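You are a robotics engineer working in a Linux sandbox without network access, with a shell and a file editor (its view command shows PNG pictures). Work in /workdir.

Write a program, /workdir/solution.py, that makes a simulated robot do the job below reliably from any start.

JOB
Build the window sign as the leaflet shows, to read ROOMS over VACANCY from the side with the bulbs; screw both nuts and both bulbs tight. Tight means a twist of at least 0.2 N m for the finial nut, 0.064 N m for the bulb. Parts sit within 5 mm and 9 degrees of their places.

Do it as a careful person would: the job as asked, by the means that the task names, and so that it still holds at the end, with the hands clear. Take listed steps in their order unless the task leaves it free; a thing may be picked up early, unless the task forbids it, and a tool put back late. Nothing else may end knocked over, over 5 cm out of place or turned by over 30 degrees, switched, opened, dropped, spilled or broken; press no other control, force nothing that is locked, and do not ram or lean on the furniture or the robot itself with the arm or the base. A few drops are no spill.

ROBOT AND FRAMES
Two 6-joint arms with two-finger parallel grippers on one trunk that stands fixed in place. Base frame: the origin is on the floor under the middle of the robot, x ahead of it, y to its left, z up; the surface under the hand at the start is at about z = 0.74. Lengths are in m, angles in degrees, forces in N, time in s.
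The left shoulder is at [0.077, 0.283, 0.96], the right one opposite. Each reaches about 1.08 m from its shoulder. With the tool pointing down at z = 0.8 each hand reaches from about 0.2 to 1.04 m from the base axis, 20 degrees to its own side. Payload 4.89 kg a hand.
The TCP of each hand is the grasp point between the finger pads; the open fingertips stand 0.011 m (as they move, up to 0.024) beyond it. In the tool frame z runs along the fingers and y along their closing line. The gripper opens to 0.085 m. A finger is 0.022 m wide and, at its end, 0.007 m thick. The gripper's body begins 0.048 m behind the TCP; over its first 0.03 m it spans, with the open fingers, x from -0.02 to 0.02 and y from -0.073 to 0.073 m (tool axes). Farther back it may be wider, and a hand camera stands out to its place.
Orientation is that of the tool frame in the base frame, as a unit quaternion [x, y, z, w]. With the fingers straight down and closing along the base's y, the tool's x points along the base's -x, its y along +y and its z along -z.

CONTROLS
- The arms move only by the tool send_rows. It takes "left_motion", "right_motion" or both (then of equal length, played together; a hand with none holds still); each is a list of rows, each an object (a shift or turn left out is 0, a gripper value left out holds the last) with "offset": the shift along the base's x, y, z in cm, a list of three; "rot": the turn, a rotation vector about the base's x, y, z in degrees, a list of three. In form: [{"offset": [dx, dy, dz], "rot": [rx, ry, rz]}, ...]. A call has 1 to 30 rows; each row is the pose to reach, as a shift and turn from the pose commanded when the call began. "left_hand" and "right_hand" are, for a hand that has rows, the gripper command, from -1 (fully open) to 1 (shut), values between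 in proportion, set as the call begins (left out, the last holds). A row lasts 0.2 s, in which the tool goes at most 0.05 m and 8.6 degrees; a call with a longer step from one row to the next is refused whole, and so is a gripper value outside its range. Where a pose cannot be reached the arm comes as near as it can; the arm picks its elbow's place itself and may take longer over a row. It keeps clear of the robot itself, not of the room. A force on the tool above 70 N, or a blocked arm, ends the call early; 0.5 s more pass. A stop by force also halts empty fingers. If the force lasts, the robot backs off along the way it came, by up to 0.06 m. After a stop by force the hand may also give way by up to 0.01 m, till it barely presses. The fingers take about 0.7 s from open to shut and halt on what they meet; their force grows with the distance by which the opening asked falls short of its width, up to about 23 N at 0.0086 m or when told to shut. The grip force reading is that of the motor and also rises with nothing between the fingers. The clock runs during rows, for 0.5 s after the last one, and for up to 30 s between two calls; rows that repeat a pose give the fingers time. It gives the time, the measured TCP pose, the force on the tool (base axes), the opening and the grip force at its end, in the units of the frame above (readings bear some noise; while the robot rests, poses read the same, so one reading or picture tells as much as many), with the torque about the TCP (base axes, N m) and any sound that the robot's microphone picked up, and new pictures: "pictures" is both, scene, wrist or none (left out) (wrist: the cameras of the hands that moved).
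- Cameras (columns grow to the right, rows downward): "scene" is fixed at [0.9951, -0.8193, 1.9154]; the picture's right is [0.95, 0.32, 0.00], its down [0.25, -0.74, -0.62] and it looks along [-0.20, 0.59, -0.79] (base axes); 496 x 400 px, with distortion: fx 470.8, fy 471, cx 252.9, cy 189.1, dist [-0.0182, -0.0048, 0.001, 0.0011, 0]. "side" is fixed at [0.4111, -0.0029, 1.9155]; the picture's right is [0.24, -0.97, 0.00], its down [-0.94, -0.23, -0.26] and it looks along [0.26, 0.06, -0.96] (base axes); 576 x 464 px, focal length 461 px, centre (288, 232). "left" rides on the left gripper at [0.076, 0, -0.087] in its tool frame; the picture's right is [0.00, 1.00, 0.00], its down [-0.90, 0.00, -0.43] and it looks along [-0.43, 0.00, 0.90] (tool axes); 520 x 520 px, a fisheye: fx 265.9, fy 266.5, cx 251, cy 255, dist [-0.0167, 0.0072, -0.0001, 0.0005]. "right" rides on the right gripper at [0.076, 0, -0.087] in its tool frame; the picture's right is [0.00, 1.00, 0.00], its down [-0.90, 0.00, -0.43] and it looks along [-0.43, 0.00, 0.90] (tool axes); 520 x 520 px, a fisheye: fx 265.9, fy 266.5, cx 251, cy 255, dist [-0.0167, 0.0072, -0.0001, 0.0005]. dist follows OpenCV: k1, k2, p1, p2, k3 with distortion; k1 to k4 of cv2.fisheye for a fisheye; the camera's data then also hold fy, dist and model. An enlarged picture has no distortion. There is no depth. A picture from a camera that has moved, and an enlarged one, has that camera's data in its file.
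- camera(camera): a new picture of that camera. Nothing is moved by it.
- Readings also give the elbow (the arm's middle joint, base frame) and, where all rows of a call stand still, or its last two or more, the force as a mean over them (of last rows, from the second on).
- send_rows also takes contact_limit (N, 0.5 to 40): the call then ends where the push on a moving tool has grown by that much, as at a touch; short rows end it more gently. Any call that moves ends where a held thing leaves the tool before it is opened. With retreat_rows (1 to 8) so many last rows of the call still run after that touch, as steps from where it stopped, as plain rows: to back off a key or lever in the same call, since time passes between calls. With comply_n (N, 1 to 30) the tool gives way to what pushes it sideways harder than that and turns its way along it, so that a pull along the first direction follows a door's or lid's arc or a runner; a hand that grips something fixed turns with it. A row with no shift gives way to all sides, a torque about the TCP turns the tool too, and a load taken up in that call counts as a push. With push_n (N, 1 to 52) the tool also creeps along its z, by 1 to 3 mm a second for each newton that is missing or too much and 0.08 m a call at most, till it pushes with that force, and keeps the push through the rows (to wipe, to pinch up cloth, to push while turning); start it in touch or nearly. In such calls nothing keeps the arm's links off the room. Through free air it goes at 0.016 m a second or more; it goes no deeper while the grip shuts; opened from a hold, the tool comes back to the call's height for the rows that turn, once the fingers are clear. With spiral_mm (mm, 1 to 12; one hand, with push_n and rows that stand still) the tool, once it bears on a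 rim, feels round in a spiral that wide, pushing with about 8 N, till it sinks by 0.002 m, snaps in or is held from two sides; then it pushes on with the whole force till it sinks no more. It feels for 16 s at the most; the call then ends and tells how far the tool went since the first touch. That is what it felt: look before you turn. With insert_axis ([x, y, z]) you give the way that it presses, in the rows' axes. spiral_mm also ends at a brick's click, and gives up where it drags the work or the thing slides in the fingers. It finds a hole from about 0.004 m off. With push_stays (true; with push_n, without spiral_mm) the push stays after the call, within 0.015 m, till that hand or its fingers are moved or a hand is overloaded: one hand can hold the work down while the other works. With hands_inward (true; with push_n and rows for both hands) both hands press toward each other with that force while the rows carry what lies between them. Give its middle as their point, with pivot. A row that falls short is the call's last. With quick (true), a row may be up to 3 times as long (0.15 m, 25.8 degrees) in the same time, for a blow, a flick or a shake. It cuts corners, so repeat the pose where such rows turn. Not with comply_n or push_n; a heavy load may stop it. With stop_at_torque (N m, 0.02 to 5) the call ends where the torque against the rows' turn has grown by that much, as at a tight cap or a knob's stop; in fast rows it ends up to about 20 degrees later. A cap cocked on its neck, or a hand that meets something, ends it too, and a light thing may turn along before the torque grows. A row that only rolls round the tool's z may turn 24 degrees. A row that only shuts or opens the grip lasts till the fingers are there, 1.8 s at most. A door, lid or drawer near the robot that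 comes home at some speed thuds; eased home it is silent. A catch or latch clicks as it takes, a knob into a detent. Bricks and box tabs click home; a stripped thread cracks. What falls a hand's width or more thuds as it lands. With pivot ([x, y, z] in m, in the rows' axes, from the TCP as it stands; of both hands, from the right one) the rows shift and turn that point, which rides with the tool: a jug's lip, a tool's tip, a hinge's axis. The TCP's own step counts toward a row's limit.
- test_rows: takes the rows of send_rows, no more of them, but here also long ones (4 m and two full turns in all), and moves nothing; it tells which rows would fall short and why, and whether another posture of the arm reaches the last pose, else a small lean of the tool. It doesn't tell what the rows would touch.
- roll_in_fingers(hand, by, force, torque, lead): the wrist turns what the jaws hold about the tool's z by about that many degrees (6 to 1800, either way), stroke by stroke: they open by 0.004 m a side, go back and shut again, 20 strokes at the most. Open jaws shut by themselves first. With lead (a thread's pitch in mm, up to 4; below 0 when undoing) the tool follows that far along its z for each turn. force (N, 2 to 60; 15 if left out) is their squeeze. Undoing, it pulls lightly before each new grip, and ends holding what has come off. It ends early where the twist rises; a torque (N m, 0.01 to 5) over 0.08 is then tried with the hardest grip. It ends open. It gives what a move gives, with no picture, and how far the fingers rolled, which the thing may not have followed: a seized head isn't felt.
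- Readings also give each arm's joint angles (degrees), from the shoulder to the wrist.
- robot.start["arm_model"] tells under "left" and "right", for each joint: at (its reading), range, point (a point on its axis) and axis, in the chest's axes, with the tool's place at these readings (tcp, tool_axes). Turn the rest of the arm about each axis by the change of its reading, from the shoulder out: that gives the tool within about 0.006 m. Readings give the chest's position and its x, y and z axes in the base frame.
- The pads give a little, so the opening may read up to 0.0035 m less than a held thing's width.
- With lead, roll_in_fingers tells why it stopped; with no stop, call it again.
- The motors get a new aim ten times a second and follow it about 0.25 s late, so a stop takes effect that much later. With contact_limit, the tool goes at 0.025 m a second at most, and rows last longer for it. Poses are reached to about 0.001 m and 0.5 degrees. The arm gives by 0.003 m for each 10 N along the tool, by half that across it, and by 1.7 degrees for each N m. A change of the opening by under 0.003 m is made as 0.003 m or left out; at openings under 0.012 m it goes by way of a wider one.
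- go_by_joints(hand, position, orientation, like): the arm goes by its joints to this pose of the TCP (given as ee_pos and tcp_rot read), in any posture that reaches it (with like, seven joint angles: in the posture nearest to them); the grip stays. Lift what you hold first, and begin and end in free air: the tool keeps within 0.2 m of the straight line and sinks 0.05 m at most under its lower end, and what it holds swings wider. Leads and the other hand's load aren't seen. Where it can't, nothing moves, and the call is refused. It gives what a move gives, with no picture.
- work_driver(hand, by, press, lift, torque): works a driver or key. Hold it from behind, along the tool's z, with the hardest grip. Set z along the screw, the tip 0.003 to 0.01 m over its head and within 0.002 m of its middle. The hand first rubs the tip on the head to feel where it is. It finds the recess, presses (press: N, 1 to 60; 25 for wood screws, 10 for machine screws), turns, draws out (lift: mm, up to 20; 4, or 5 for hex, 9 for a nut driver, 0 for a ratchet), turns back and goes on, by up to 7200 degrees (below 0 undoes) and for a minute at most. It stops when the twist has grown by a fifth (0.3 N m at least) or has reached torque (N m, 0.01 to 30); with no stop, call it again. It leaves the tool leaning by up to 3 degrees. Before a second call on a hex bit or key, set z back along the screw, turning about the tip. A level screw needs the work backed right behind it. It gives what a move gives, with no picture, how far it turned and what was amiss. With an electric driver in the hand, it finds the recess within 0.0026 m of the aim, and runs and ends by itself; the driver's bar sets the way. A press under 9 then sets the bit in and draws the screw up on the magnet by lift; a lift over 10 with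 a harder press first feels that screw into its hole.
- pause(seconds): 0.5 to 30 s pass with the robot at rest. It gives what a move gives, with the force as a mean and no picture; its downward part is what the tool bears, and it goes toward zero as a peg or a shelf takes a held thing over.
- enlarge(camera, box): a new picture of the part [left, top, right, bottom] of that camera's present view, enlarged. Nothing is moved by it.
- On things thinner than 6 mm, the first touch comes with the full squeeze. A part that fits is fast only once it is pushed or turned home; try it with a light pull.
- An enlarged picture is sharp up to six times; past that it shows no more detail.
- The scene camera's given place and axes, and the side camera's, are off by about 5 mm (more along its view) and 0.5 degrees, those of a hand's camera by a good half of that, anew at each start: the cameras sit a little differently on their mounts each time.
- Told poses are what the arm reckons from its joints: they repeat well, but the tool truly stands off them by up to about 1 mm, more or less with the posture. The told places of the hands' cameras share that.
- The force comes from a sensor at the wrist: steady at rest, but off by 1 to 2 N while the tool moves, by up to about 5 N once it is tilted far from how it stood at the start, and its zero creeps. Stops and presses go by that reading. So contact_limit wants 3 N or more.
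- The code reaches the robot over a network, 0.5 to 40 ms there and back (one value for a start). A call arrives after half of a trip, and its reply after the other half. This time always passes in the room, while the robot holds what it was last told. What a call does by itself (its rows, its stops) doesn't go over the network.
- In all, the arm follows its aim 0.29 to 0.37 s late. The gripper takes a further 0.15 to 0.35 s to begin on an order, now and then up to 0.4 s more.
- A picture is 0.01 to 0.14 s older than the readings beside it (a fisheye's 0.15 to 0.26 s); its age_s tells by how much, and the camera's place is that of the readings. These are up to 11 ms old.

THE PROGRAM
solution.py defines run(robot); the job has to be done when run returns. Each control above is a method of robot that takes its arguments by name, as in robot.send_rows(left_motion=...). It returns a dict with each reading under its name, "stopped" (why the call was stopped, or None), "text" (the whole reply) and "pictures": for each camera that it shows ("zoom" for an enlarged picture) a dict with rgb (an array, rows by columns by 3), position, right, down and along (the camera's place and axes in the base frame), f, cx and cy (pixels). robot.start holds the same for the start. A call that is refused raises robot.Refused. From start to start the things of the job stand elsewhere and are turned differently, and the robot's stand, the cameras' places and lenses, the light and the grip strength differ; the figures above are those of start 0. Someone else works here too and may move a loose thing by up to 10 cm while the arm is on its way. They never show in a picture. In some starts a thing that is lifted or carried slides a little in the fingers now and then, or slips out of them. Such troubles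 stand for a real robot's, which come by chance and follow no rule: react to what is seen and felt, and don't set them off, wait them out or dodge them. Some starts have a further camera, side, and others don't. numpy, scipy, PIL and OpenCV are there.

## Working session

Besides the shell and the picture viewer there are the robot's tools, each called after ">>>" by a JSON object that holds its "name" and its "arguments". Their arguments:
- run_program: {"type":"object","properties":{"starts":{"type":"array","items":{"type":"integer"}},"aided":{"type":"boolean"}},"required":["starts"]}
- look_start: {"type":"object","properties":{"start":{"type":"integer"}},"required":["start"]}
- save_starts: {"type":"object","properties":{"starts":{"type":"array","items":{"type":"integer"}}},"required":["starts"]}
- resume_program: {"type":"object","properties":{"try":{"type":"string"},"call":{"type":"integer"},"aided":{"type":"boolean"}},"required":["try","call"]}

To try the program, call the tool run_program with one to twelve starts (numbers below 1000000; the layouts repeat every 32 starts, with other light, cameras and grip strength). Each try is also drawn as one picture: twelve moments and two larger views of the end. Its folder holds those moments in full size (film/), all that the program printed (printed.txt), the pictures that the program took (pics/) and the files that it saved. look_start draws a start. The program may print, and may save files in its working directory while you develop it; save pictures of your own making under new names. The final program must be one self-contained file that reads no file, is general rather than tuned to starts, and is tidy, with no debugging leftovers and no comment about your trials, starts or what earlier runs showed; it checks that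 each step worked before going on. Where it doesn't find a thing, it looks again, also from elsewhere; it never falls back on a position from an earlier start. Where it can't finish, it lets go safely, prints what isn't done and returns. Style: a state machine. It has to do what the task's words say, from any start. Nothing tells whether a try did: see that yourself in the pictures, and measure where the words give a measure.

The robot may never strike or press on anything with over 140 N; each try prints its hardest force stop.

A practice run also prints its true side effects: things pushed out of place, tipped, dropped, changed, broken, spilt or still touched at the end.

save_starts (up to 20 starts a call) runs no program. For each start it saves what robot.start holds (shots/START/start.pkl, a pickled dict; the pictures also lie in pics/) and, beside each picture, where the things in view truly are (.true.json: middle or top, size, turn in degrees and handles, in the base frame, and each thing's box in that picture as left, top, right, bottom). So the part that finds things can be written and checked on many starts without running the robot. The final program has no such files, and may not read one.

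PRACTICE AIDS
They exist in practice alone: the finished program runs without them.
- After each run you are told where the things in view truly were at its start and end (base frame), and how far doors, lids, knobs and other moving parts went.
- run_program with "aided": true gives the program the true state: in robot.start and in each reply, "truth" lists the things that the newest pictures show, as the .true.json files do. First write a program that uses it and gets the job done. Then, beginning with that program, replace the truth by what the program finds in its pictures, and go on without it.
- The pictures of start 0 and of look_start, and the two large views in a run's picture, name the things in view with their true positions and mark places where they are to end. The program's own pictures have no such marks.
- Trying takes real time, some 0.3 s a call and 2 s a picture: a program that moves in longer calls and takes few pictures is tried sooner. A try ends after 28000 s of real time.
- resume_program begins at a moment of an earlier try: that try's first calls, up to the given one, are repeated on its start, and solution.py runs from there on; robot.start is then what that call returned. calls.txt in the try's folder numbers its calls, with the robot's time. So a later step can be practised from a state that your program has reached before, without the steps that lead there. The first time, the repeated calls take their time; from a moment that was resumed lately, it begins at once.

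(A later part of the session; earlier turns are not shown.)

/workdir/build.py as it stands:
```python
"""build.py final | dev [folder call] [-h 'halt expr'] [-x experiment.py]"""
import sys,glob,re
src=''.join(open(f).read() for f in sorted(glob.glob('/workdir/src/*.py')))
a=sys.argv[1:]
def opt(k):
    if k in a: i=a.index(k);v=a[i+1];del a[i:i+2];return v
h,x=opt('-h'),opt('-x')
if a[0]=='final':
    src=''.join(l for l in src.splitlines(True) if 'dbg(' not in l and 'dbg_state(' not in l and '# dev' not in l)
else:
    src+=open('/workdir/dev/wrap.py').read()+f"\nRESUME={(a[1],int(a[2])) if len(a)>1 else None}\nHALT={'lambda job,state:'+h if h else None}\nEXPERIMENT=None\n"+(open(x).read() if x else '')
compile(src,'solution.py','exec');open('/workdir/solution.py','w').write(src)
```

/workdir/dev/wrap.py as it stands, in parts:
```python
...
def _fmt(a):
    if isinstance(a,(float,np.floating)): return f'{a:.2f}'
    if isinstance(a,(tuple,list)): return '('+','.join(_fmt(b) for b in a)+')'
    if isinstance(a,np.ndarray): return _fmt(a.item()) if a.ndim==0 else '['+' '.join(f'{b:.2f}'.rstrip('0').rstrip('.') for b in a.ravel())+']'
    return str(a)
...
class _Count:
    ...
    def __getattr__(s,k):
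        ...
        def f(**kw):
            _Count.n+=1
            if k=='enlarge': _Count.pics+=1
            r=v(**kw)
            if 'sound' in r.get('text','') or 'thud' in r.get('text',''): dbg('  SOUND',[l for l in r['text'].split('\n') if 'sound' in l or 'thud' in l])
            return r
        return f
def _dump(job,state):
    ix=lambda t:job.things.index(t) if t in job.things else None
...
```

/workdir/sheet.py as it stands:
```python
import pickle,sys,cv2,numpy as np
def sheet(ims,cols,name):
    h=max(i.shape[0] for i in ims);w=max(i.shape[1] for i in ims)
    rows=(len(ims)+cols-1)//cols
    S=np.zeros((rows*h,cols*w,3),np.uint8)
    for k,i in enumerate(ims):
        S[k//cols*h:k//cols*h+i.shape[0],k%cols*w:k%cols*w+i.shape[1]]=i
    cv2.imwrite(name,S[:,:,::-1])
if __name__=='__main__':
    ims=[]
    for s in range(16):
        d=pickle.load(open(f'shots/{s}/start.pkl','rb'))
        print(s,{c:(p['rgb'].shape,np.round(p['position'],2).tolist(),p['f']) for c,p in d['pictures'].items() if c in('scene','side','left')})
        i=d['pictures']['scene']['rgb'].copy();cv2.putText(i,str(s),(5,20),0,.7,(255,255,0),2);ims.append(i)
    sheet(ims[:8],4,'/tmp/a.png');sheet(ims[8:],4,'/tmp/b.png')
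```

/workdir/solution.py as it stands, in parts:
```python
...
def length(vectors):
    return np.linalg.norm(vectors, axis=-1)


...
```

```bash
cd /workdir && cat src/f_space.py src/g_plan.py
```

```text
# ---------------------------------------------------------------- room to move

AMPLE = 30.0
ABOVE_LOOSE_THINGS = TABLE + 100.0
SHELF = Solids(Solids.row((900, -2000, 1330), (2000, 2000, 2000)))


class Setback(Exception):
    """A step did not go as planned."""


class Space:
    """The room that these things, the table, the wall and the shelf leave to an arm."""

    def __init__(self, things, floor=ABOVE_LOOSE_THINGS):
        self.floor = floor
        self.solids = solids_of(things)
        self.points = np.vstack([np.zeros((1, 3))] + [thing.hull for thing in things])
        self.tree = cKDTree(self.points)
        self.wall = max([1130.0] + [thing.middle[0] + 60 for thing in things])

    def gap(self, body, pose):
        """The distance from the things to these solids, which ride on the pose."""
        low, high = body.corners.min(0) - AMPLE, body.corners.max(0) + AMPLE
        local = carry(inverse(pose), self.points)
        near = local[((local > low) & (local < high)).all(1)]
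        if not len(near):
            return AMPLE
        around = self.solids.near(carry(pose, (low + high) / 2), length(high - low) / 2)
        return min(body.distance(near).min(), around.distance(carry(pose, body.corners)).min(), AMPLE)

    def room(self, arm, tool, body, floor=TABLE):
        """The least distance of the arm and of the body that rides on its tool; below zero out of reach."""
        posture = arm.solve(tool)
        if posture is None:
            return -AMPLE
        joints, corners = posture[2], carry(tool, body.corners)
        links = np.vstack([np.linspace(a, b, 6) for a, b in zip(joints, joints[1:])])
        clear = min(links[:, 2].min() - TABLE, SHELF.distance(links).min(), self.tree.query(links)[0].min()) - 65
        clear = min(clear, corners[:, 2].min() - floor, self.wall - corners[:, 0].max())
        return clear if clear < 0 else min(clear, self.gap(body, tool))

    def route(self, arm, goal):
        """Poses that lead to the goal: straight if that is free, else up, across and down."""
        body, start = arm.body, arm.aim
        needed = min(self.room(arm, start, body), self.room(arm, goal, body), 8.0) - 2.0

        def lifted(pose, floor, inward):
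            pose = shifted(pose, max(floor - carry(pose, body.corners)[:, 2].min(), 0) * Z)
            return shifted(pose, inward * unit((arm.shoulder - pose[:3, 3]) * (1, 1, 0)))

        def free(one, two, floor, margin):
            return all(self.room(arm, pose, body, floor) > margin for pose in arm.straight(one, two, 20.0))

        for inward, extra in itertools.product((0, 40, 120, 250), (20, 50, 90, 140, 200)):
            ups = [lifted(pose, self.floor + 20, 0) for pose in (start, goal)]
            ups = [up if arm.solve(up) else pose for up, pose in zip(ups, (start, goal))]
            one, two = (lifted(up, self.floor + extra, inward) for up in ups)
            stops = [start, ups[0], one, two, ups[1], goal]
            legs = list(zip(stops, stops[1:]))
            if free(one, two, self.floor - 15, 15.0) and all(free(*leg, TABLE, needed) for leg in legs[:2] + legs[3:]):
                return [pose for a, b in legs if not np.allclose(a, b) for pose in arm.straight(a, b)]
        return None

    def viewpoints(self, arm, points, toward, distance):
        """Tool poses that show the points, best first: the camera lies from them nearest to a direction."""
        centre, now = points.mean(0), yaw_and_lean(arm.aim)[0]
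        probes = points[::len(points) // 24 + 1]
        options = []
        for yaw, slant, scale in grid(np.arange(0, 360, 20), (-36, -24, -12, 0, 12, 24, 36, 48, 60), (1.0, 0.8, 1.2)):
            pose = arm.watching(centre, distance * scale, yaw, slant)
            eye, posture = carry(pose, CAMERA[:3, 3]), arm.solve(pose)
            if posture is not None and posture[0] > 20 and abs(posture[1]) < 160:
                cost = (angle(eye - centre, toward) + 0.15 * angle(pose[:3, 2], -Z) + 40 * abs(scale - 1)
                        + 0.02 * abs((yaw - now + 180) % 360 - 180))
                options.append((cost, eye, pose))
        options.sort(key=lambda option: option[0])
        cover = Solids(self.solids.rows[self.solids.gaps(probes).mean(1) > 0])
        chosen = []
        for cost, eye, pose in options:
            if len(chosen) >= 3 and cost > sorted(score for score, _ in chosen)[2]:
                break
            if self.room(arm, pose, arm.body, self.floor - 15) > 20:
                chosen.append((cost + 100 * cover.hide(probes, eye).mean(), pose))
        return sorted(chosen, key=lambda option: option[0])[:3]


# ---------------------------------------------------------------- ways to hold things

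ROUND = ('bulb', 'nut', 'pillar')
FINGER_ROOM, HAND_ROOM, HOVER = 14.0, 4.0, 45.0

# Where the pads may close on each kind: a point, the closing line, the width there and a cost.
PINCHES = {'tile': [((0, 0, 44), Y, 13.0, 0), ((0, 0, 34), X, 40.0, 30)],
           'bulb': [((0, 0, 30), Y, 25.0, 0)],
           'pillar': [((0, 0, 44), Y, 20.9, 0)],
           'nut': [((0, 0, 7), Y, 26.9, 0)],
           'rail': [((0, 0, 10), Y, 32.0, 0)],
           'board': [((0, 0, 54), Y, 8.0, 0)],
           'foot': [((0, POST_Y, 35), Y, 23.8, 0)]}

Grip = collections.namedtuple('Grip', 'tool width cost')
Move = collections.namedtuple('Move', 'cost arm start grip goal')


def open_hand(width):
    return hand_solids(round(min(width + FINGER_ROOM, OPEN)))


@functools.cache
def grips(kind):
    """The tool poses, in the thing's frame, at which the hand fits round it."""
    shape, found = SHAPES[kind], []
    for point, line, width, cost in PINCHES[kind]:
        sides = (line,) if kind in ROUND else (line, -line)
        for closing, lean, beyond in itertools.product(sides, range(0, 360, 15), (8, 4, 0, -4)):
            along = turn(lean * closing) @ -Z
            tool = frame(point + (beyond - tip_reach(width)) * along, np.c_[np.cross(closing, along), closing, along])
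            hand = open_hand(width).moved(tool)
            if min(hand.distance(shape.hull).min(), shape.solids.distance(hand.corners).min()) > 1.5:
                found.append(Grip(tool, width, cost + {8: 0, 4: 1, 0: 8, -4: 20}[beyond]))
    return found


def twins(kind, pose):
    """The poses in which a thing is no different from this one."""
    shape, poses = SHAPES[kind], [pose]
    if kind in ROUND:
        poses = [spun(pose, shape, (heading(pose[2]) + spin) * Z) for spin in range(0, 360, 15)]
    if kind in ('pillar', 'rail'):
        poses += [spun(one, shape, 180 * (X if kind == 'pillar' else Z)) for one in poses]
    return np.array(poses)


class Holds:
    """What it costs an arm to have each of some grips on a thing at a pose, and to rise from there."""

    def __init__(self, arm, kind, pose, options, space, rise=HOVER):
        self.arm, self.options, self.space, self.rise, self.known = arm, options, space, rise, {}
        self.poses = twins(kind, pose)
        self.tools = self.poses[None] @ np.array([grip.tool for grip in options])[:, None]
        x_up, y_up, z_up, height = np.moveaxis(self.tools[..., 2, :], -1, 0)
        widths = np.array([[grip.width] for grip in options])
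        tips = height + tip_reach(widths) * z_up - 11 * np.abs(x_up) - (widths / 2 + 7) * np.abs(y_up)
        lean = np.degrees(np.arccos(np.clip(-z_up, -1, 1)))
        self.bounds = 0.3 * lean + 0.004 * lean ** 2 + 60 * np.abs(y_up) + 12 * np.maximum(-x_up, 0)
        self.bounds[(lean > 63) | (tips < TABLE + 1.4) | (np.abs(y_up) > 0.72)] = np.inf

    def strain(self, tool, width):
        """The added cost of a tool pose that is near the end of the arm's reach or near other things."""
        postures = [self.arm.solve(shifted(tool, rise * Z)) for rise in (0, self.rise)]
        if None in postures:
            return np.inf
        room = self.space.room(self.arm, tool, open_hand(width), TABLE - 15)
        if room < HAND_ROOM or carry(tool, open_hand(width).corners[16:])[:, 2].min() < TABLE + 3:
            return np.inf
        bend, roll = min(posture[0] for posture in postures), abs(postures[0][1])
        return 3 * max(14 - room, 0) + max(30 - bend, 0) + 0.02 * roll + max(roll - 150, 0)

    def best(self, index):
        """The least cost of a grip, and the twin of the pose for which it has that cost."""
        if index not in self.known:
            best = (np.inf, None)
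            for twin in np.argsort(self.bounds[index]):
                if self.bounds[index, twin] >= best[0]:
                    break
                cost = self.bounds[index, twin] + self.strain(self.tools[index, twin], self.options[index].width)
                best = min(best, (cost, self.poses[twin]), key=lambda option: option[0])
            self.known[index] = best
        return self.known[index]


def cheapest(moves):
    return min((move for move in moves if move), key=lambda move: move.cost, default=None)


def best_move(start, goal):
    """The cheapest way for one arm to take a thing from one set of holds to another, or None."""
    extra = np.array([grip.cost for grip in start.options])
    bounds, best = start.bounds.min(1) + goal.bounds.min(1) + extra, None
    for index in np.argsort(bounds):
        if bounds[index] >= (best.cost if best else np.inf):
            break
        if start.best(index)[0] < np.inf and goal.best(index)[0] < np.inf:
            (taking, taken), (leaving, left) = start.best(index), goal.best(index)
            best = cheapest([best, Move(taking + leaving + extra[index], start.arm, taken, start.options[index], left)])
    return best


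def free_poses(rest, kind, space, table, near):
    """Poses of a thing that rests so on clear parts of the table, the clearest and nearest first."""
    shape, (low, high) = SHAPES[kind], table
    spots = grid(np.arange(low[0] + 100, 860, 15), np.arange(-480, 481, 15), [TABLE + 8])
    merit = np.minimum(space.solids.distance(spots), 90) - 0.04 * length(spots - near) - 0.03 * np.abs(spots[:, 1])
    for _ in range(8):
        spot = spots[merit.argmax()]
        merit[length(spots - spot) < 70] = -np.inf
        for yaw in yaw_steps(shape, rest, 1e-3 + length(carry(rest, shape.hull)[:, :2]).max() * np.pi / 5.9):
            pose = frame(spot * (1, 1, 0), turn(yaw * Z)) @ rest
            hull = carry(pose, shape.hull)[:, :2]
            if (hull > low + 35).all() and (hull < high).all() and space.gap(shape.solids, pose) > 20:
                yield pose


def turning_room(arm, point, width, space):
    """The widest range of yaws, highest first, through which the upright hand can turn with its TCP at a point."""
    runs = [[]]
    for yaw in range(360, -360, -10):
        tool = frame(point, tool_rotation(yaw))
        posture = arm.solve(shifted(tool, HOVER * Z))
        free = posture and abs(posture[1]) < 160 and space.room(arm, tool, open_hand(width)) > 3
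        if not free or len(runs[-1]) == 15:
            runs.append([])
        if free:
            runs[-1].append(yaw)
    return max(runs, key=len)
```

```bash
cd /workdir && sed -n 1,350p src/h_job.py
```

```text
# ---------------------------------------------------------------- the job

STOCK = {'foot': 1, 'leaflet': 1, 'board': 1, 'stand': 1, 'rail': 1, 'rack': 2, 'holder': 1,
         'tile': 8, 'pillar': 2, 'nut': 2, 'bulb': 2}
NEEDED = {'foot': 1, 'leaflet': 1, 'board': 1, 'rail': 1, 'tile': 7, 'pillar': 2, 'nut': 2, 'bulb': 2}
RAIL_BOTTOM = FOOT_TOP + PILLAR_HEIGHT

# Above its final place: where a part first meets its seat, and where it comes to rest before any screwing.
ENTRY = {'bulb': 13.0, 'tile': 9.3, 'pillar': 98.0, 'rail': 32.0, 'nut': 12.0, 'board': 10.0}
LOOSE = {'bulb': 8.0, 'nut': 5.0}
Thread = collections.namedtuple('Thread', 'pitch torque tips width')
THREADS = {'bulb': Thread(2.5, 0.13, 24.0, 25.0), 'nut': Thread(1.25, 0.32, 3.0, 26.9)}

# Patches of one arm's half of the table and the directions from which they are surveyed.
SURVEY = [((640, 480), (-0.4, 0)), ((900, 480), (-0.5, 0)), ((900, 150), (-0.5, 0)), ((640, 150), (-0.3, 0)),
          ((610, 150), (0.3, 0.3)), ((900, 150), (0, 0.3)), ((900, 480), (0, -0.3)), ((610, 480), (0.3, -0.3))]
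PECKS = [(0, 0), (0, 0), (0.9, 0), (-0.9, 0), (0, 0.9), (0, -0.9), (1.8, 0), (-1.8, 0), (0.9, 0.9), (-0.9, -0.9)]


class GiveUp(Exception):
    """The job cannot be finished."""


class Seat:
    """A place on the foot for a part; the foot's x is the reader's right and its -y the side with the bulbs."""

    def __init__(self, kind, at, letter=None):
        self.kind, self.pose, self.letter = kind, frame(at), letter
        self.part, self.done = None, False

    def __str__(self):
        side = ('left ', '', 'right ')[int(np.sign(self.pose[0, 3])) + 1]
        return f'tile {self.letter}' if self.letter else side + self.kind


def leaflet_steps():
    ends = (-END, END)
    return [[Seat('bulb', (x, SOCKET_Y, FOOT_TOP + 1)) for x in ends],
            [Seat('tile', (POCKET_PITCH * (k - 3), POST_Y, FOOT_TOP), letter) for k, letter in enumerate('VACANCY')],
            [Seat('pillar', (x, POST_Y, FOOT_TOP)) for x in ends],
            [Seat('rail', (0, POST_Y, RAIL_BOTTOM))],
            [Seat('nut', (x, POST_Y, RAIL_BOTTOM + RAIL_HEIGHT)) for x in ends],
            [Seat('board', (0, POST_Y, RAIL_BOTTOM + RAIL_HEIGHT - ENTRY['board']))]]


class Bench:
    """The two arms and what is known of the things before them."""

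    def __init__(self, robot):
        readings = dict(robot.start)
        self.arms = [Arm(robot, name, readings) for name in ('left', 'right')]
        self.arm, self.things, self.table = self.arms[0], [], None

    def all(self, kind):
        return [thing for thing in self.things if thing.kind == kind]

    @property
    def foot(self):
        return self.all('foot')[0]

    def short(self):
        return [kind for kind, count in NEEDED.items() if len(self.all(kind)) < count]

    def but(self, *left_out):
        """The things that stand or lie, apart from these."""
        left_out += tuple(arm.load for arm in self.arms)
        return [thing for thing in self.things if thing not in left_out]

    def cover(self, thing):
        """The solids that may hide a thing."""
        return solids_of(self.but(thing)).near(thing.middle, thing.shape.radius + 250)

    def space(self):
        return Space(self.but(), ABOVE_LOOSE_THINGS if self.all('leaflet') else TABLE + 270)

    def shift_foot(self, pose):
        change = pose @ inverse(self.foot.pose)
        for thing in self.things:
            if thing.kind == 'foot' or thing.seat:
                thing.pose = change @ thing.pose

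    # Moving

    def go(self, arm, goal, **options):
        """Move straight; anything that stops the arm is a setback."""
        stopped = arm.move(goal, **options)
        if stopped:
            raise Setback(stopped)

    def travel(self, arm, goal, width=None):
        way = self.space().route(arm, goal)
        if way is None:
            raise Setback('there is no free way for the hand')
        stopped = arm.follow(way + [goal] * 2, width)
        if stopped or length(arm.pose[:3, 3] - goal[:3, 3]) > 5:
            raise Setback(stopped or 'the hand fell short')

    def park(self, arm):
        goal = frame((400, 560 * arm.side, 1100), DOWN)
        if length(arm.aim[:3, 3] - goal[:3, 3]) > 20:
            self.travel(arm, goal)

    def use(self, arm):
        self.arm = arm
        self.park(self.arms[arm is self.arms[0]])

    # Looking

    def look(self, arm, points, margin=6.0):
        """A picture from where the hand is; whatever it holds is part of the hand there."""
        view = arm.look(points, margin)
        if arm.load:
            view.hand = Solids.join([view.hand, arm.load.shape.solids.grown(1.5).moved(view.tool @ arm.grasp)])
        return view

    def watch(self, points, toward, distance, margin=6.0, arms=None):
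        """A picture of the points from as near to a direction as an arm can come, or None."""
        points, space = np.reshape(points, (-1, 3)), self.space()
        options = [(cost + 10 * (arm is not self.arm) + 30 * bool(arm.load), arm, pose) for arm in arms or self.arms
                   for cost, pose in space.viewpoints(arm, points, toward, distance)]
        for _, arm, pose in sorted(options, key=lambda option: option[0]):
            if space.route(arm, pose) is not None:
                self.use(arm)
                self.travel(arm, pose)
                return self.look(arm, points, margin)
        return None

    def views(self, points, towards, distance, margin=6.0, arms=None):
        views = [self.watch(points, toward, distance, margin, arms) for toward in towards]
        return [view for view in views if view]

    def survey(self, turned):
        """Pictures of the whole table, from directions that are turned by so much from the usual ones."""
        return [view for arm in self.arms for (x, y), toward in SURVEY for view in self.views(
            (x, y * arm.side, TABLE), [turn(turned * Z) @ np.r_[toward, 1] * (1, arm.side, 1)], 450, 225, [arm])]

    def calibrate(self, arm, views):
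        """Find the camera's place on the hand from pictures of the foot with the wrist turned all round."""
        end = max(carry(self.foot.pose, [(-END, 0, 50), (END, 0, 50)]), key=lambda point: point[1] * arm.side)
        views, space = [view for view in views if view.lens is arm.lens], self.space()
        self.use(arm)
        for yaw in (0, 85, -85, 170):
            poses = (arm.watching(end, distance, yaw * arm.side, slant)
                     for slant in (22, 8, -8, -22) for distance in (320, 400))
            pose = next((pose for pose in poses if space.room(arm, pose, arm.body, space.floor) > 20
                         and space.route(arm, pose) is not None), None)
            if pose is not None:
                self.travel(arm, pose)
                views.append(arm.look(end, 90))
        self.foot.pose = fit_mount(self.foot.pose, arm.lens, views, None)
        dbg('  mount', arm.name, arm.lens.mount[:3, 3] - CAMERA[:3, 3], turn_of(arm.lens.mount @ inverse(CAMERA)), len(views), self.foot.pose[:3, 3], heading(self.foot.pose[:, 0]), match(self.foot.shape, self.foot.pose, views))

    def restock(self, views, low, high, kinds=STOCK):
        """Look between two corners for whatever is not accounted for."""
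        for rests, kind in itertools.product((LAID_OUT, FALLEN), kinds):
            missing, corners = STOCK[kind] - len(self.all(kind)), (low, high)
            if kind == 'stand' and self.all('board'):
                corners = self.all('board')[0].middle[:2] + np.array([[-25], [25]])
            if missing and kind in rests:
                self.things += find(kind, missing, views, self.but(), rests[kind], *corners)

    def review(self, centre, thorough=False):
        """Look over a neighbourhood and find again what is no longer where it was; gives the pictures."""
        centre = np.r_[centre[:2], TABLE + 20]
        views = self.views(centre, [(-0.2, 0, 1)], 430, 200)
        near = [thing for thing in self.but() if not thing.seat and thing.solids.distance(centre[None])[0] < 200]
        if not thorough and not any(is_gone(thing, views, self.cover(thing)) for thing in near):
            return views
        views += self.views(centre, [(-0.4, 0.5, 1), (-0.4, -0.5, 1), (0.45, 0, 1)], 430, 200)
        gone = [thing for thing in near if is_gone(thing, views, self.cover(thing))]
        dbg('  gone', [(thing.kind, thing.middle.round()) for thing in gone])
        low, high = np.maximum(centre[:2] - 300, self.table[0]), np.minimum(centre[:2] + 300, self.table[1])
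        if self.foot in gone:
            known = [thing for thing in self.but(*gone) if not thing.seat]
            middle = self.foot.middle[:2]
            for foot in find('foot', 1, views, known, LAID_OUT['foot'], middle - 130, middle + 130):
                self.shift_foot(foot.pose)
        self.things = [thing for thing in self.things if thing not in gone or thing.kind in ('foot', 'leaflet')]
        self.restock(views, low, high)
        return views

    def sight(self, base, point, views):
        """Fit the foot, or the rail on it, afresh to close pictures of a point of it."""
        pose, agreement = fit(base.shape, base.pose, views, self.cover(base), (2, 2, 0.7, 0.02, 0.02, 0.3), (2, 1.2, 0.7, 0.5))
        if agreement < 0.5:
            guess = scan(base.shape, base.pose, views[-1:], self.cover(base), level_shifts(8, 0.8), [0 * Z])
            other = fit(base.shape, guess, views, self.cover(base), (2, 2, 0.7, 0.02, 0.02, 1), (2, 1.2, 0.7, 0.5))
            pose, agreement = max((pose, agreement), other, key=lambda option: option[1])
        dbg('  sight', base.kind, carry(pose @ inverse(base.pose), point) - point, turn_of(pose @ inverse(base.pose))[2], agreement)
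        if agreement < 0.3:
            raise Setback(f'the {base.kind} is not where it was')
        if base.kind == 'foot':
            self.shift_foot(pose)
        base.pose = pose

    def regard(self, arm, points=np.zeros((0, 3))):
        """A picture of the load and of the points, from which the load's place in the fingers is taken."""
        shape = arm.load.shape
        hull = carry(arm.pose @ arm.grasp, shape.hull)
        view = arm.look(np.vstack([hull, points]))
        guess, axes, others = view.tool @ arm.grasp, view.tool[:3, :3], self.cover(Thing(arm.load.kind, view.tool @ arm.grasp))
        pose, agreement = fit(shape, guess, [view], others, (0.7, 0.5, 0.7, 0.3, 0.7, 0.3), (1.2, 0.7, 0.5), axes)
        first = agreement  # dev
        if agreement < 0.75:
            span = np.arange(-12, 12.1, 0.8)
            slid = scan(shape, guess, [view], others, grid(span, [0], span) @ axes.T, np.outer(np.arange(-20, 21, 2), axes[:, 1]))
            other = fit(shape, slid, [view], others, (4, 0.7, 4, 0.5, 4, 0.5), (1.5, 1, 0.7, 0.5), axes)
            if other[1] > agreement + 0.08:
                pose, agreement = other
        dbg('  regard', (carry(pose, shape.middle) - carry(guess, shape.middle)) @ axes, turn_of(pose @ inverse(guess)) @ axes, first, agreement, arm.width)
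        if agreement < 0.25:
            raise Setback(f'the {arm.load.kind} cannot be made out in the fingers')
        arm.grasp, arm.load.pose = inverse(view.tool) @ pose, pose
        view.hand = Solids.join([view.hand, shape.solids.grown(1.5).moved(pose)])
        return view


class Job(Bench):
    """The state machine: each state is a method that gives the next state, or None at the end."""

    def __init__(self, robot):
        super().__init__(robot)
        self.steps = leaflet_steps()
        self.part, self.seat, self.move, self.goal, self.sightings = None, None, None, None, []
        self.surveys, self.setbacks, self.calibrated = 0, 0, False

    def run(self, state):
        while state:
            try:
                dbg_state(self, state)
                state = state()
            except Setback as setback:
                print(f'{state.__name__}: {setback}')
                self.setbacks += 1
                if self.setbacks > 25:
                    raise GiveUp('too many attempts failed') from setback
                state = self.recover

    @property
    def seats(self):
        return [seat for step in self.steps for seat in step]

    def seat_pose(self, seat):
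        """Where a part comes to rest in the seat, before any screwing."""
        if seat.kind == 'board':
            return self.all('rail')[0].pose @ frame((0, 0, RAIL_HEIGHT - ENTRY['board']))
        return shifted(self.foot.pose @ seat.pose, LOOSE.get(seat.kind, 0) * Z)

    def base(self, seat):
        return self.all('rail')[0] if seat.kind == 'board' else self.foot

    def station(self, seat, foot):
        """Where the TCP is while it screws the seat's part down."""
        thread = THREADS[seat.kind]
        return carry(foot, seat.pose[:3, 3] + (thread.tips + tip_reach(thread.width)) * Z)

    def open_seats(self, part):
        return [seat for seat in self.seats if seat.kind == part.kind and not seat.part and seat.letter == part.letter]

    # Planning

    def ways(self, kind, start, goals, things):
        """The cheapest move of a thing from a pose into one of the seats, with that seat."""
        space, options = Space(things), []
        for arm in self.arms:
            taking = Holds(arm, kind, start, grips(kind), space)
            for seat in goals:
                leaving = Holds(arm, kind, self.seat_pose(seat), grips(kind), space, ENTRY[kind] + 20)
                options.append((best_move(taking, leaving), seat))
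        return min((option for option in options if option[0]), key=lambda option: option[0].cost, default=(None, None))

    def way_aside(self, part, seats=(), reserved=(), rests=None):
        """A move of the part to a clear spot from which, if seats are given, it can go into one of them."""
        things, options = self.but(part), grips(part.kind)
        space, clear = Space(things), Space(things + list(reserved))
        taking = [Holds(arm, part.kind, part.pose, options, space) for arm in self.arms]
        seating = [Holds(arm, part.kind, self.seat_pose(seat), options, space, ENTRY[part.kind] + 20)
                   for arm in self.arms for seat in seats]
        found = []
        for rest in rests or [resting(part.kind, 92 * X if part.kind == 'bulb' else 0 * X)]:
            for pose in free_poses(rest, part.kind, clear, self.table, part.middle):
                there = {arm: Holds(arm, part.kind, pose, options, space) for arm in self.arms}
                first = cheapest(best_move(holds, there[holds.arm]) for holds in taking)
                second = first and cheapest(best_move(there[holds.arm], holds) for holds in seating)
                if second or first and not seats:
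                    found.append(first._replace(cost=first.cost + (second.cost if second else 0)))
                if len(found) >= 8:
                    break
        return cheapest(found)

    def clear_away(self, bodies, keep=()):
        """Plan to take a loose part out of the room that these solids need; gives the next state or None."""
        body = Solids.join(bodies)
        reserved = [Thing('pillar', frame((x, y, TABLE))) for x, y, z in body.corners if z < ABOVE_LOOSE_THINGS + 20]
        for part in self.movable(*keep):
            if body.distance(part.hull).min() < HAND_ROOM + 6:
                self.move = self.way_aside(part, reserved=reserved)
                if self.move:
                    self.part, self.seat, self.sightings = part, None, self.close_look(part)
                    return self.pick
        return None

    def movable(self, *kept):
        """The loose parts of the sign; a tile that stands in a rack is left alone."""
        return [thing for thing in self.but(*kept) if thing.kind in ENTRY and not thing.seat and not self.is_racked(thing)]

    def is_racked(self, thing):
        racks = solids_of(self.all('rack'))
        return thing.kind == 'tile' and abs(thing.pose[2, 2]) > 0.95 and racks.distance(thing.hull).min() < -4

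    def close_look(self, part, views=()):
        """Fit a loose part to a close picture and read it; gives all the pictures of it."""
        views, flat = list(views), part.kind in ('tile', 'board')
        for side in (-1, 1) if flat else (0,):
            toward = Z + (0.8 * side * part.pose[:3, 1] * (1, 1, 0) if flat else (-0.35, 0.2, 0))
            views += self.views(part.hull, [toward], 230 + part.shape.radius)
            self.refit(part, views)
            if part.kind == 'tile':
                letter = read_tile(part, views, self.cover(part))
                part.letter = letter or part.letter
                if letter:
                    break
            elif part.kind == 'board' and read_board(part, views, self.cover(part)):
                break
        return views

    def refit(self, part, views):
        standing = abs(part.pose[2, 2]) > 0.999
        pose, _ = fit(part.shape, part.pose, views, self.cover(part), (9, 9, 0.7, 0.02, 0.02, 9) if standing else (9, 9, 2, 3, 3, 9))
        agreement = match(part.shape, pose, views[-1:], self.cover(part))
        dbg('  refit', part.kind, part.middle, carry(pose, part.shape.middle) - part.middle, turn_of(pose @ inverse(part.pose)), agreement)
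        if agreement < 0.35:
            raise Setback(f'the {part.kind} is not where it was')
        part.pose = pose

    # States

    def take_stock(self):
        """Survey the table until everything that is needed has been found."""
        if self.surveys == 4:
            raise GiveUp('not found: ' + ', '.join(self.short()))
        views = self.survey(70 * self.surveys)
        self.surveys += 1
        if self.table is None:
            for arm in self.arms:
                arm.lens.learn_cast([view for view in views if view.lens is arm.lens])
            self.table = table_top(views)
        self.restock(views, *self.table, ('foot', 'leaflet'))
        if not self.all('foot'):
            return self.take_stock
```

```bash
cd /workdir && sed -n 351,700p src/h_job.py
```

```text
        if not self.calibrated:
            for arm in self.arms[::-1]:
                self.calibrate(arm, views)
            self.calibrated = True
        self.restock(views, *self.table)
        for tile in self.all('tile'):
            if not tile.seat and not tile.letter:
                read_tile(tile, views, self.cover(tile))
        return self.choose

    def choose(self):
        """Take up the first step of the leaflet that is not done."""
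        if self.short():
            return self.take_stock
        waiting = next(([seat for seat in step if not seat.done] for step in self.steps
                        if not all(seat.done for seat in step)), None)
        if not waiting:
            return self.check_sign
        if not self.within_reach(self.foot.pose, 16):
            return self.draw_foot
        self.seat = next((seat for seat in waiting if seat.part), None)
        if self.seat:
            return self.tighten
        parts = [part for part in self.all(waiting[0].kind) if not part.seat and (not part.letter or self.open_seats(part))]
        if not parts:
            raise GiveUp(f'no part is left for the {waiting[0]}')
        self.part = min(parts, key=lambda part: (part.setbacks + 2.5 * self.is_racked(part), part.middle[0]))
        return self.examine

    def within_reach(self, foot, bend):
        """Whether an upright hand comes to every thread of a foot at this pose, with the elbow still so bent."""
        tools = [frame(self.station(seat, foot) + HOVER * Z, tool_rotation(0)) for seat in self.seats if seat.kind in THREADS]
        return all(any((arm.solve(tool) or [0])[0] > bend for arm in self.arms) for tool in tools)

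    def draw_foot(self):
        """Slide the foot toward the robot by as little as brings its threads within reach."""
        foot, loose = self.foot, self.movable()
        riding = [thing for thing in self.things if thing.seat]
        fixed, others = Space(self.but(foot, *loose, *riding)), Space(self.but(foot, *riding))
        options = []
        for shift in grid(np.arange(-120, 1, 5), np.arange(-90, 91, 10), [0]):
            if self.within_reach(shifted(foot.pose, shift), 22):
                path = Solids.join([Solids(foot.solids.rows[:1]).moved(frame(share * shift)) for share in (0.3, 0.65, 1)])
                if path.distance(fixed.points).min() > 8:
                    blockers = sum(path.distance(part.hull).min() < HAND_ROOM + 6 for part in loose)
                    options.append((length(shift) + 40 * blockers, shift, path))
        for _, shift, path in sorted(options, key=lambda option: option[0]):
            move = cheapest(best_move(*(Holds(arm, 'foot', pose, grips('foot'), others)
                                        for pose in (foot.pose, shifted(foot.pose, shift)))) for arm in self.arms)
            if move:
                dbg('  shift', shift, move.arm.name)
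                self.part, self.seat, self.move = foot, None, move
                self.sightings = self.review(foot.middle)
                return self.clear_away([path]) or self.pick
        raise GiveUp('the foot cannot be brought within reach')

    def examine(self):
        """Look at the chosen part and its neighbours."""
        views = self.review(self.part.middle)
        if self.part not in self.things:
            return self.choose
        self.sightings = self.close_look(self.part, views)
        return self.plan

    def plan(self):
        """Find a way into a seat: straight, by way of a clear spot, or after moving what is in the way."""
        part = self.part
        seats = self.open_seats(part)
        if part.letter and not seats:
            return self.choose
        self.move, self.seat = self.ways(part.kind, part.pose, seats, self.but(part))
        if not self.move:
            self.move = self.way_aside(part, seats)
        if self.move:
            dbg('  plan', self.move.arm.name, str(self.seat), self.move.cost, 'pick', yaw_and_lean(self.move.start @ self.move.grip.tool), 'place', self.move.goal[:3, 3], yaw_and_lean(self.move.goal @ self.move.grip.tool), carry(self.move.grip.tool, tip_reach(self.move.grip.width) * Z))
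            return self.pick
        move, _ = self.ways(part.kind, part.pose, seats, self.but(part, *self.movable()))
        if move:
            state = self.clear_away([open_hand(move.grip.width).moved(pose @ move.grip.tool)
                                     for pose in (move.start, move.goal)], [part])
            if state:
                return state
        self.move = self.way_aside(part, rests=FALLEN[part.kind][::3])
        if not self.move:
            raise Setback(f'the {part.kind} cannot be reached')
        return self.pick

    def pick(self):
        """Look once more from just above the part, then close the fingers on it."""
        part, arm, grip = self.part, self.move.arm, self.move.grip
        part.pose = min(twins(part.kind, part.pose), key=lambda pose: length(turn_of(pose @ inverse(self.move.start))))
        self.use(arm)
        self.travel(arm, shifted(part.pose @ grip.tool, HOVER * Z), grip.width + FINGER_ROOM)
        self.refit(part, self.sightings + [arm.look(part.hull)])
        tool = part.pose @ grip.tool
        self.go(arm, shifted(tool, 0.6 * HOVER * Z))
        self.go(arm, tool, rest=1, contact_limit=8)
        arm.grip(0)
        dbg('  shut', arm.width, arm.pose[:3, 3] - tool[:3, 3], arm.reading('force'), arm.reading('grasp_force'))
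        if not grip.width - 4 < arm.width < grip.width + 2.5:
            arm.grip(grip.width + FINGER_ROOM)
            raise Setback(f'the fingers missed the {part.kind}')
        if part.kind == 'foot':
            return self.slide
        arm.load, arm.grasp = part, inverse(grip.tool)
        self.go(arm, shifted(tool, 20 * Z), step=7)
        self.go(arm, shifted(tool, HOVER * Z), rest=2)
        self.regard(arm)
        self.goal = self.move.goal
        return self.deliver

    def slide(self):
        arm, foot = self.move.arm, self.foot
        before = arm.pose
        stopped = arm.move(shifted(arm.aim, (self.move.goal[:3, 3] - foot.pose[:3, 3]) * (1, 1, 0)), step=5, rest=2, contact_limit=30)
        arm.grip(self.move.grip.width + FINGER_ROOM)
        self.shift_foot(shifted(foot.pose, (arm.pose[:3, 3] - before[:3, 3]) * (1, 1, 0)))
        self.go(arm, shifted(arm.aim, HOVER * Z))
        views = self.views(foot.hull, [(-0.4, 0.4, 1), (-0.4, -0.4, 1)], 430)
        moved, quality = confirm('foot', foot.pose, views, self.but(foot))
        dbg('  slid', moved.pose[:3, 3] - foot.pose[:3, 3], heading(moved.pose[:, 0]), quality, stopped)
        if stopped or quality < 0.35:
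            raise Setback(stopped or 'the foot did not follow the hand')
        self.shift_foot(moved.pose)
        return self.choose

    def deliver(self):
        """Bring the part over its seat or, failing that, over a clear spot, as it now lies in the fingers."""
        arm = next(arm for arm in self.arms if arm.load)
        part, space = arm.load, self.space()
        held = [Grip(inverse(arm.grasp), self.move.grip.width, 0)]
        self.use(arm)
        if self.seat:
            cost, self.goal = Holds(arm, part.kind, self.seat_pose(self.seat), held, space, ENTRY[part.kind] + 20).best(0)
            if cost < np.inf:
                return self.insert
            self.seat = None
        spots = (pose for rest in FALLEN[part.kind][::3] for pose in free_poses(rest, part.kind, space, self.table, part.middle))
        for pose in itertools.chain([] if self.goal is None else [self.goal], spots):
            cost, self.goal = Holds(arm, part.kind, pose, held, space).best(0)
            if cost < np.inf and space.gap(part.shape.solids, pose) > 10:
                return self.set_down
        raise GiveUp(f'there is nowhere to put the {part.kind}')

    def release(self, arm, rise=HOVER):
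        part = arm.load
        part.pose, arm.load = arm.pose @ arm.grasp, None
        arm.grip(self.move.grip.width + FINGER_ROOM - 2)
        self.go(arm, shifted(arm.aim, 20 * Z), step=10)
        self.go(arm, shifted(arm.aim, (rise - 20) * Z), rest=2)

    def set_down(self):
        arm, part = self.arm, self.part
        self.travel(arm, shifted(self.goal @ inverse(arm.grasp), HOVER * Z))
        self.regard(arm)
        tool = self.goal @ inverse(arm.grasp)
        self.go(arm, shifted(tool, 12 * Z))
        arm.move(shifted(tool, -1 * Z), step=2, contact_limit=3)
        self.release(arm)
        part.pose, part.setbacks = self.goal, part.setbacks - 0.5
        self.review(part.middle)
        return self.choose

    def insert(self):
        """Line the part up with its seat by sight, and lower it in gently."""
        arm, part, seat = self.arm, self.part, self.seat
        base, entry = self.base(seat), ENTRY[part.kind] - LOOSE.get(part.kind, 0)
        on_base, views = inverse(base.pose) @ self.goal, []

        def tool(height):
            return shifted(base.pose @ on_base @ inverse(arm.grasp), height * Z)

        def sight():
            mouth = carry(base.pose @ on_base, entry * Z)
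            views.append(self.regard(arm, mouth + grid((-35, 35), (-35, 35), (0,))))
            self.sight(base, mouth, views[:1] + views[1:][-2:])
            return inverse(base.pose @ on_base) @ part.pose

        self.travel(arm, tool(entry + next((rise for rise in (80, 60, 40) if arm.solve(tool(entry + rise))), 20)))
        sight()
        for peck in PECKS:
            self.square(arm, tool(entry + 6), 0.15 if part.shape.radius > 60 else 1.0)
            sight()
            error = (base.pose @ on_base)[:3, 3] - part.pose[:3, 3]
            along = unit(np.cross(arm.aim[:3, 1], Z))
            error += peck[0] * along + peck[1] * np.cross(Z, along)
            dbg('  peck', peck, error)
            bottom = shifted(arm.aim, error + 0.3 * Z)
            self.go(arm, shifted(bottom, (entry + 2.5) * Z), rest=1)
            if self.lower(arm, bottom, entry):
                self.release(arm)
                return self.inspect
            self.go(arm, shifted(bottom, (entry + 8) * Z), step=5)
        self.seat = self.goal = None
        raise Setback(f'the {part.kind} does not go into its seat')

    def square(self, arm, tool, within):
        """Come to a pose, anew until the hand's yaw is within so much of it."""
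        for attempt in range(8):
            if attempt:
                self.go(arm, nudged(tool, np.r_[4 * Z, 1.5 * Z], tool[:3, 3]))
            self.go(arm, tool, rest=3)
            if abs(turn_of(arm.pose @ inverse(tool))[2]) < within:
                break

    def lower(self, arm, bottom, entry):
        """Lower the load, giving way to what it rubs on; tells whether it has gone into its seat."""
        rest = arm.reading('force')
        for _ in range(6):
            stopped = arm.move(bottom, step=2 if entry < 40 else 4, rest=2, contact_limit=6)
            if arm.width < self.move.grip.width - 4:
                raise Setback(stopped or 'the part has left the fingers')
            left = arm.pose[2, 3] - bottom[2, 3]
            dbg('  lowered', left, arm.reading('force') - rest, stopped and stopped[30:70])
            if left < 1.5:
                break
            if left > entry - 2.5:
                return False
            push = (arm.reading('force') - rest) * (1, 1, 0)
            bottom = shifted(bottom, unit(push) * min(0.2 * length(push), 1.0))
            self.go(arm, shifted(bottom, (left + 1) * Z), rest=1)
        self.regard(arm)
        lowest = arm.load.shape.hull[arm.load.shape.hull[:, 2] < 2]
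        heights = carry(arm.load.pose, lowest)[:, 2] - self.seat_pose(self.seat)[2, 3] - lowest[:, 2]
        dbg('  heights', heights.min(), heights.max())
        return heights.max() < entry - 2

    def gauge(self, seat, part, views):
        """The part's pose from pictures of its seat, its height over its final place, and whether it sits true."""
        final = shifted(self.seat_pose(seat), -LOOSE.get(seat.kind, 0) * Z)
        guess = scan(part.shape, final, views, self.cover(part), grid([0], [0], np.arange(-2, ENTRY[seat.kind] + 3, 0.7)), [0 * Z])
        pose, agreement = fit(part.shape, guess, views, self.cover(part), (1, 1, 3, 3, 3, 1), (2.5, 1.5, 1, 0.7, 0.5))
        off, tilt = carry(inverse(final) @ pose, part.shape.middle) - part.shape.middle, angle(pose[:3, 2], Z)
        dbg('  gauge', str(seat), off, turn_of(inverse(final) @ pose), agreement)
        if agreement < 0.35:
            return None, np.inf, False
        ends = carry(inverse(final) @ pose, part.shape.hull) - part.shape.hull
        return pose, off[2], length(off[:2]) < 4 and tilt < 7 and ends[:, 2].max() < off[2] + 2.5

    def seat_views(self, seat, count=1):
        pose = self.seat_pose(seat)
        hull, front = carry(pose, SHAPES[seat.kind].hull), -self.foot.pose[:3, 1]
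        towards = [Z + 0.8 * turn(bearing * Z) @ front * np.sign(-front[0]) for bearing in (20, -50)[:count]]
        return self.views(hull, towards, 230 + SHAPES[seat.kind].radius, 30)

    def inspect(self):
        """See that the part that was let go sits in its seat."""
        part, seat = self.part, self.seat
        views = [self.arm.look(part.hull, 25)] + self.seat_views(seat)
        pose, height, true = self.gauge(seat, part, views)
        if not true or height > LOOSE.get(seat.kind, 0) + 2:
            if pose is None:
                self.things.remove(part)
            else:
                part.pose = pose
            raise Setback(f'the {seat} does not sit')
        part.pose, part.seat, seat.part, seat.done = pose, seat, part, seat.kind not in THREADS
        return self.choose

    def tighten(self):
        """Screw the part in the seat down until it is tight."""
        seat, part, thread = self.seat, self.seat.part, THREADS[self.seat.kind]
        self.part = part
        station = self.station(seat, self.foot.pose)
        for things in (self.but(part), self.but(part, *self.movable())):
            yaws, arm = max(((turning_room(arm, station, thread.width, Space(things)), arm) for arm in self.arms),
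                            key=lambda option: (len(option[0]), station[1] * option[1].side))
            if len(yaws) >= 8:
                break
        sweep = [open_hand(thread.width).moved(frame(station, tool_rotation(yaw))) for yaw in yaws]
        if len(yaws) < 6 or Space(self.but(part)).gap(Solids.join(sweep), frame()) < 3:
            state = self.clear_away(sweep)
            if not state:
                raise Setback(f'there is no room to turn the {seat}')
            return state
        self.use(arm)
        self.travel(arm, frame(station + HOVER * Z, tool_rotation(yaws[0])), thread.width + FINGER_ROOM)
        self.sight(self.foot, station, [arm.look(part.middle, 55)])
        start = frame(self.station(seat, self.foot.pose), tool_rotation(yaws[0]))
        self.go(arm, start, rest=1, contact_limit=8)
        stroke, rolled, reply = yaws[0] - yaws[-1] - 30, 0.0, {'stopped': None}
        dbg('  screw', arm.name, yaws[0], yaws[-1])
        while not reply['stopped'] and rolled < 360 * (LOOSE[seat.kind] / thread.pitch + 2.5):
            reply = arm.call('roll_in_fingers', hand=arm.name, by=stroke, force=15, torque=thread.torque, lead=thread.pitch)
            arm.aim, rolled = arm.pose, rolled + max(reply['fingers rolled'], 20)
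            if reply['stopped']: dbg('  rolled', rolled, reply['fingers rolled'], reply['stopped'], arm.width, arm.pose[:3, 3] - start[:3, 3], yaw_and_lean(arm.pose))
            self.go(arm, start, width=thread.width + FINGER_ROOM)
        self.go(arm, shifted(start, HOVER * Z), step=15, rest=2)
        views = [arm.look(part.middle, 45)] + self.seat_views(seat)
        self.sight(self.foot, station, views)
        pose, height, true = self.gauge(seat, part, views)
        if not true or height > 1.5 or 'torque asked' not in (reply['stopped'] or ''):
            raise Setback(f'the {seat} is not tight yet')
        part.pose, seat.done = pose, True
        return self.choose

    def recover(self):
        """Get the hand clear, and look afresh at the place where it went wrong."""
        arm = self.arm
        arm.aim, place = arm.pose, arm.pose[:3, 3]
        if self.part:
            self.part.setbacks += 1
        if arm.load and arm.width < self.move.grip.width - 4:
            self.things.remove(arm.load)
            arm.load = None
        elif not arm.load and self.part:
            place = self.part.middle
        if not arm.load and arm.width < 20:
            arm.grip(30)
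        if not self.calibrated:
            return self.take_stock
        self.review(place, thorough=True)
        return self.deliver if arm.load else self.choose

    def check_sign(self):
        """Look over the finished sign, then take the hands away."""
        for arm in self.arms:
            self.park(arm)
        return None

    def stop(self):
        """Put down what is held, and take the hands away."""
        for arm in self.arms:
            try:
                if arm.load:
                    self.seat = self.goal = None
                    self.deliver()()
                self.park(arm)
            except (Setback, GiveUp) as trouble:
                print(f'The {arm.name} hand stays where it is: {trouble}')


def run(robot):
    job = Job(robot)
    try:
        job.run(job.take_stock)
    except (GiveUp, robot.Refused) as reason:
        print(f'Stopping: {reason}')
        job.stop()
    undone = [str(seat) for seat in job.seats if not seat.done]
    print('Not done: ' + ', '.join(undone) if undone else 'The sign is built.')
```

```bash
cd /workdir && cat tr.py dv.py zs.py && ls shots shots/0 shots/0/pics && head -c 1500 shots/0/pics/000_scene.true.json
```

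```text
import json,glob,numpy as np
def truth(s):
    T=[]
    for f in sorted(glob.glob(f'shots/{s}/pics/*.true.json')):
        for t in json.load(open(f))['things']:
            if not any(u['name']==t['name'] and np.allclose(u['centre'],t['centre'],atol=.002) for u in T): T.append(t)
    return sorted(T,key=lambda t:t['name'])
if __name__=='__main__':
  for s in range(16):
    print(s,len(truth(s)),'; '.join(f"{t['name'].replace('letter ','').replace(' tile','')} {t['centre'][0]:.3f},{t['centre'][1]:.3f},{t['centre'][2]:.3f} {t['yaw']:.0f}/{t['tilt']}" for t in truth(s)))
import glob,pickle,sys,time
def dbg(*a):
    if VERBOSE: print(*a)
VERBOSE=False
exec(''.join(open(f).read() for f in sorted(glob.glob('/workdir/src/*.py'))))
from sheet import sheet
np.set_printoptions(precision=2,suppress=True,linewidth=170)
def overlay(view,items,others=None,up=1):
    im=cv2.resize(view.rgb.astype(np.uint8),None,fx=up,fy=up,interpolation=cv2.INTER_CUBIC)
    for shape,pose in items:
        t=Trace(shape,pose,view,others,0.5)
        for p,o,f in zip(t.pixels,t.offset,t.found):
            q=np.round((p+.5)*up-.5).astype(int);im[q[1],q[0]]=(0,255,0) if abs(o)<t.slack and f>.3 else (255,0,255)
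            if up>1: im[q[1]+1,q[0]]=im[q[1],q[0]+1]=im[q[1],q[0]]
    return im
def rest(x,y,yaw,z=0): return frame((x,y,TABLE+z),turn(yaw*Z))
import json,os
def loadpic(f):
    d=json.load(open(f[:-4]+'.json'));d['rgb']=cv2.imread(f)[:,:,::-1].copy();return d
import sys,glob,os
from sheet import *
run=sys.argv[1];pat=sys.argv[2] if len(sys.argv)>2 else 'zoom'
fs=sorted(glob.glob(f'{run}/pics/*{pat}*.png'))
if len(sys.argv)>3:
    a,b=map(int,sys.argv[3].split(':'));fs=[f for f in fs if a<=int(os.path.basename(f).split('_')[0])<=b]
cols=int(sys.argv[4]) if len(sys.argv)>4 else 3
sc=float(sys.argv[5]) if len(sys.argv)>5 else 1
ims=[]
for f in fs:
    i=cv2.imread(f)[:,:,::-1].copy()
    if sc!=1:i=cv2.resize(i,None,fx=sc,fy=sc,interpolation=cv2.INTER_AREA)
    cv2.putText(i,os.path.basename(f)[:-4],(5,18),0,.55,(255,255,0),1);ims.append(i)
print(len(ims));sheet(ims,cols,'/tmp/a.png')
shots:
0
1
10
11
12
13
14
15
2
3
4
5
6
7
8
9

shots/0:
pics
start.pkl

shots/0/pics:
000_left.json
000_left.png
000_left.true.json
000_right.json
000_right.png
000_right.true.json
000_scene.json
000_scene.png
000_scene.true.json
000_side.json
000_side.png
000_side.true.json
{"time_s": 0.0, "things": [{"name": "sign foot", "centre": [0.77, 0.009, 0.803], "size": [0.41, 0.11, 0.126], "yaw": -91.0, "tilt": 0, "foot_top_z": [0.74, 0.866], "box": [226, 141, 305, 268]}, {"name": "letter v tile", "centre": [0.889, 0.152, 0.772], "size": [0.04, 0.014, 0.064], "yaw": -180.0, "tilt": 0, "foot_top_z": [0.74, 0.804], "box": [310, 168, 325, 187]}, {"name": "letter a tile", "centre": [0.652, 0.193, 0.772], "size": [0.04, 0.014, 0.064], "yaw": -178.0, "tilt": 0, "foot_top_z": [0.74, 0.804], "box": [245, 142, 257, 160]}, {"name": "letter c tile", "centre": [0.547, 0.409, 0.772], "size": [0.04, 0.014, 0.064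], "yaw": -43.0, "tilt": 0, "foot_top_z": [0.74, 0.804], "box": [240, 92, 248, 112]}, {"name": "letter a tile", "centre": [0.898, 0.071, 0.772], "size": [0.04, 0.014, 0.064], "yaw": 47.0, "tilt": 0, "foot_top_z": [0.74, 0.804], "box": [308, 187, 322, 205]}, {"name": "letter n tile", "centre": [0.694, 0.534, 0.772], "size": [0.04, 0.014, 0.064], "yaw": 112.0, "tilt": 0, "foot_top_z": [0.74, 0.804], "box": [289, 80, 294, 100]}, {"name": "letter c tile", "centre": [0.691, 0.332, 0.772], "size": [0.04, 0.014, 0.064], "yaw": 15.0, "tilt": 0, "foot_top_z": [0.74, 0.804], "box": [269, 118, 281, 133]}, {"name": "letter y tile", "centre": [0.893, 0.348, 0.772], "size": [0.04, 0.014, 0.064], "yaw": 38.0, "tilt": 0, "foot_top_z": [0.74, 0.804], "box": [326, 127, 340, 145]}, {"name": "top rail", "centre": [0.531, -0.043, 0.75], "size": [0.4, 0.032, 0.02], "yaw": -86.0, "t
```

```bash
cd /workdir && python - <<'E'
s=open('dev/wrap.py').read()
s=s.replace("""            return r
        return f
""","""            if r.get('truth'):
                tr=r['truth'];_TRUTH[:]=tr['things'] if isinstance(tr,dict) else tr
            return r
        return f
_TRUTH=[]
_NAMES={'foot':'foot','tile':'tile','bulb':'bulb','nut':'nut','pillar':'pillar','rail':'rail','board':'board'}
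def tru(thing):
    try:
        c=[t for t in _TRUTH if _NAMES.get(thing.kind,thing.kind) in t['name']]
        if not c: return ''
        t=min(c,key=lambda t:length(1000*np.array(t['centre'])-thing.middle))
        return 'T'+_fmt((thing.middle-1000*np.array(t['centre'])).round(1))+f" {t['yaw']:.0f}/{t['tilt']}"
    except Exception as e: return repr(e)
""")
open('dev/wrap.py','w').write(s)
E
sed -i "s/turn_of(pose @ inverse(part.pose)), agreement)$/turn_of(pose @ inverse(part.pose)), agreement, tru(Thing(part.kind, pose)))/" src/h_job.py
echo "def tru(t): return ''" >> dv.py
python build.py dev -h "job.setbacks>3" && grep -n "tru(" solution.py
```

```text
1551:        dbg('  refit', part.kind, part.middle, carry(pose, part.shape.middle) - part.middle, turn_of(pose @ inverse(part.pose)), agreement, tru(Thing(part.kind, pose)))
1945:def tru(thing):
```

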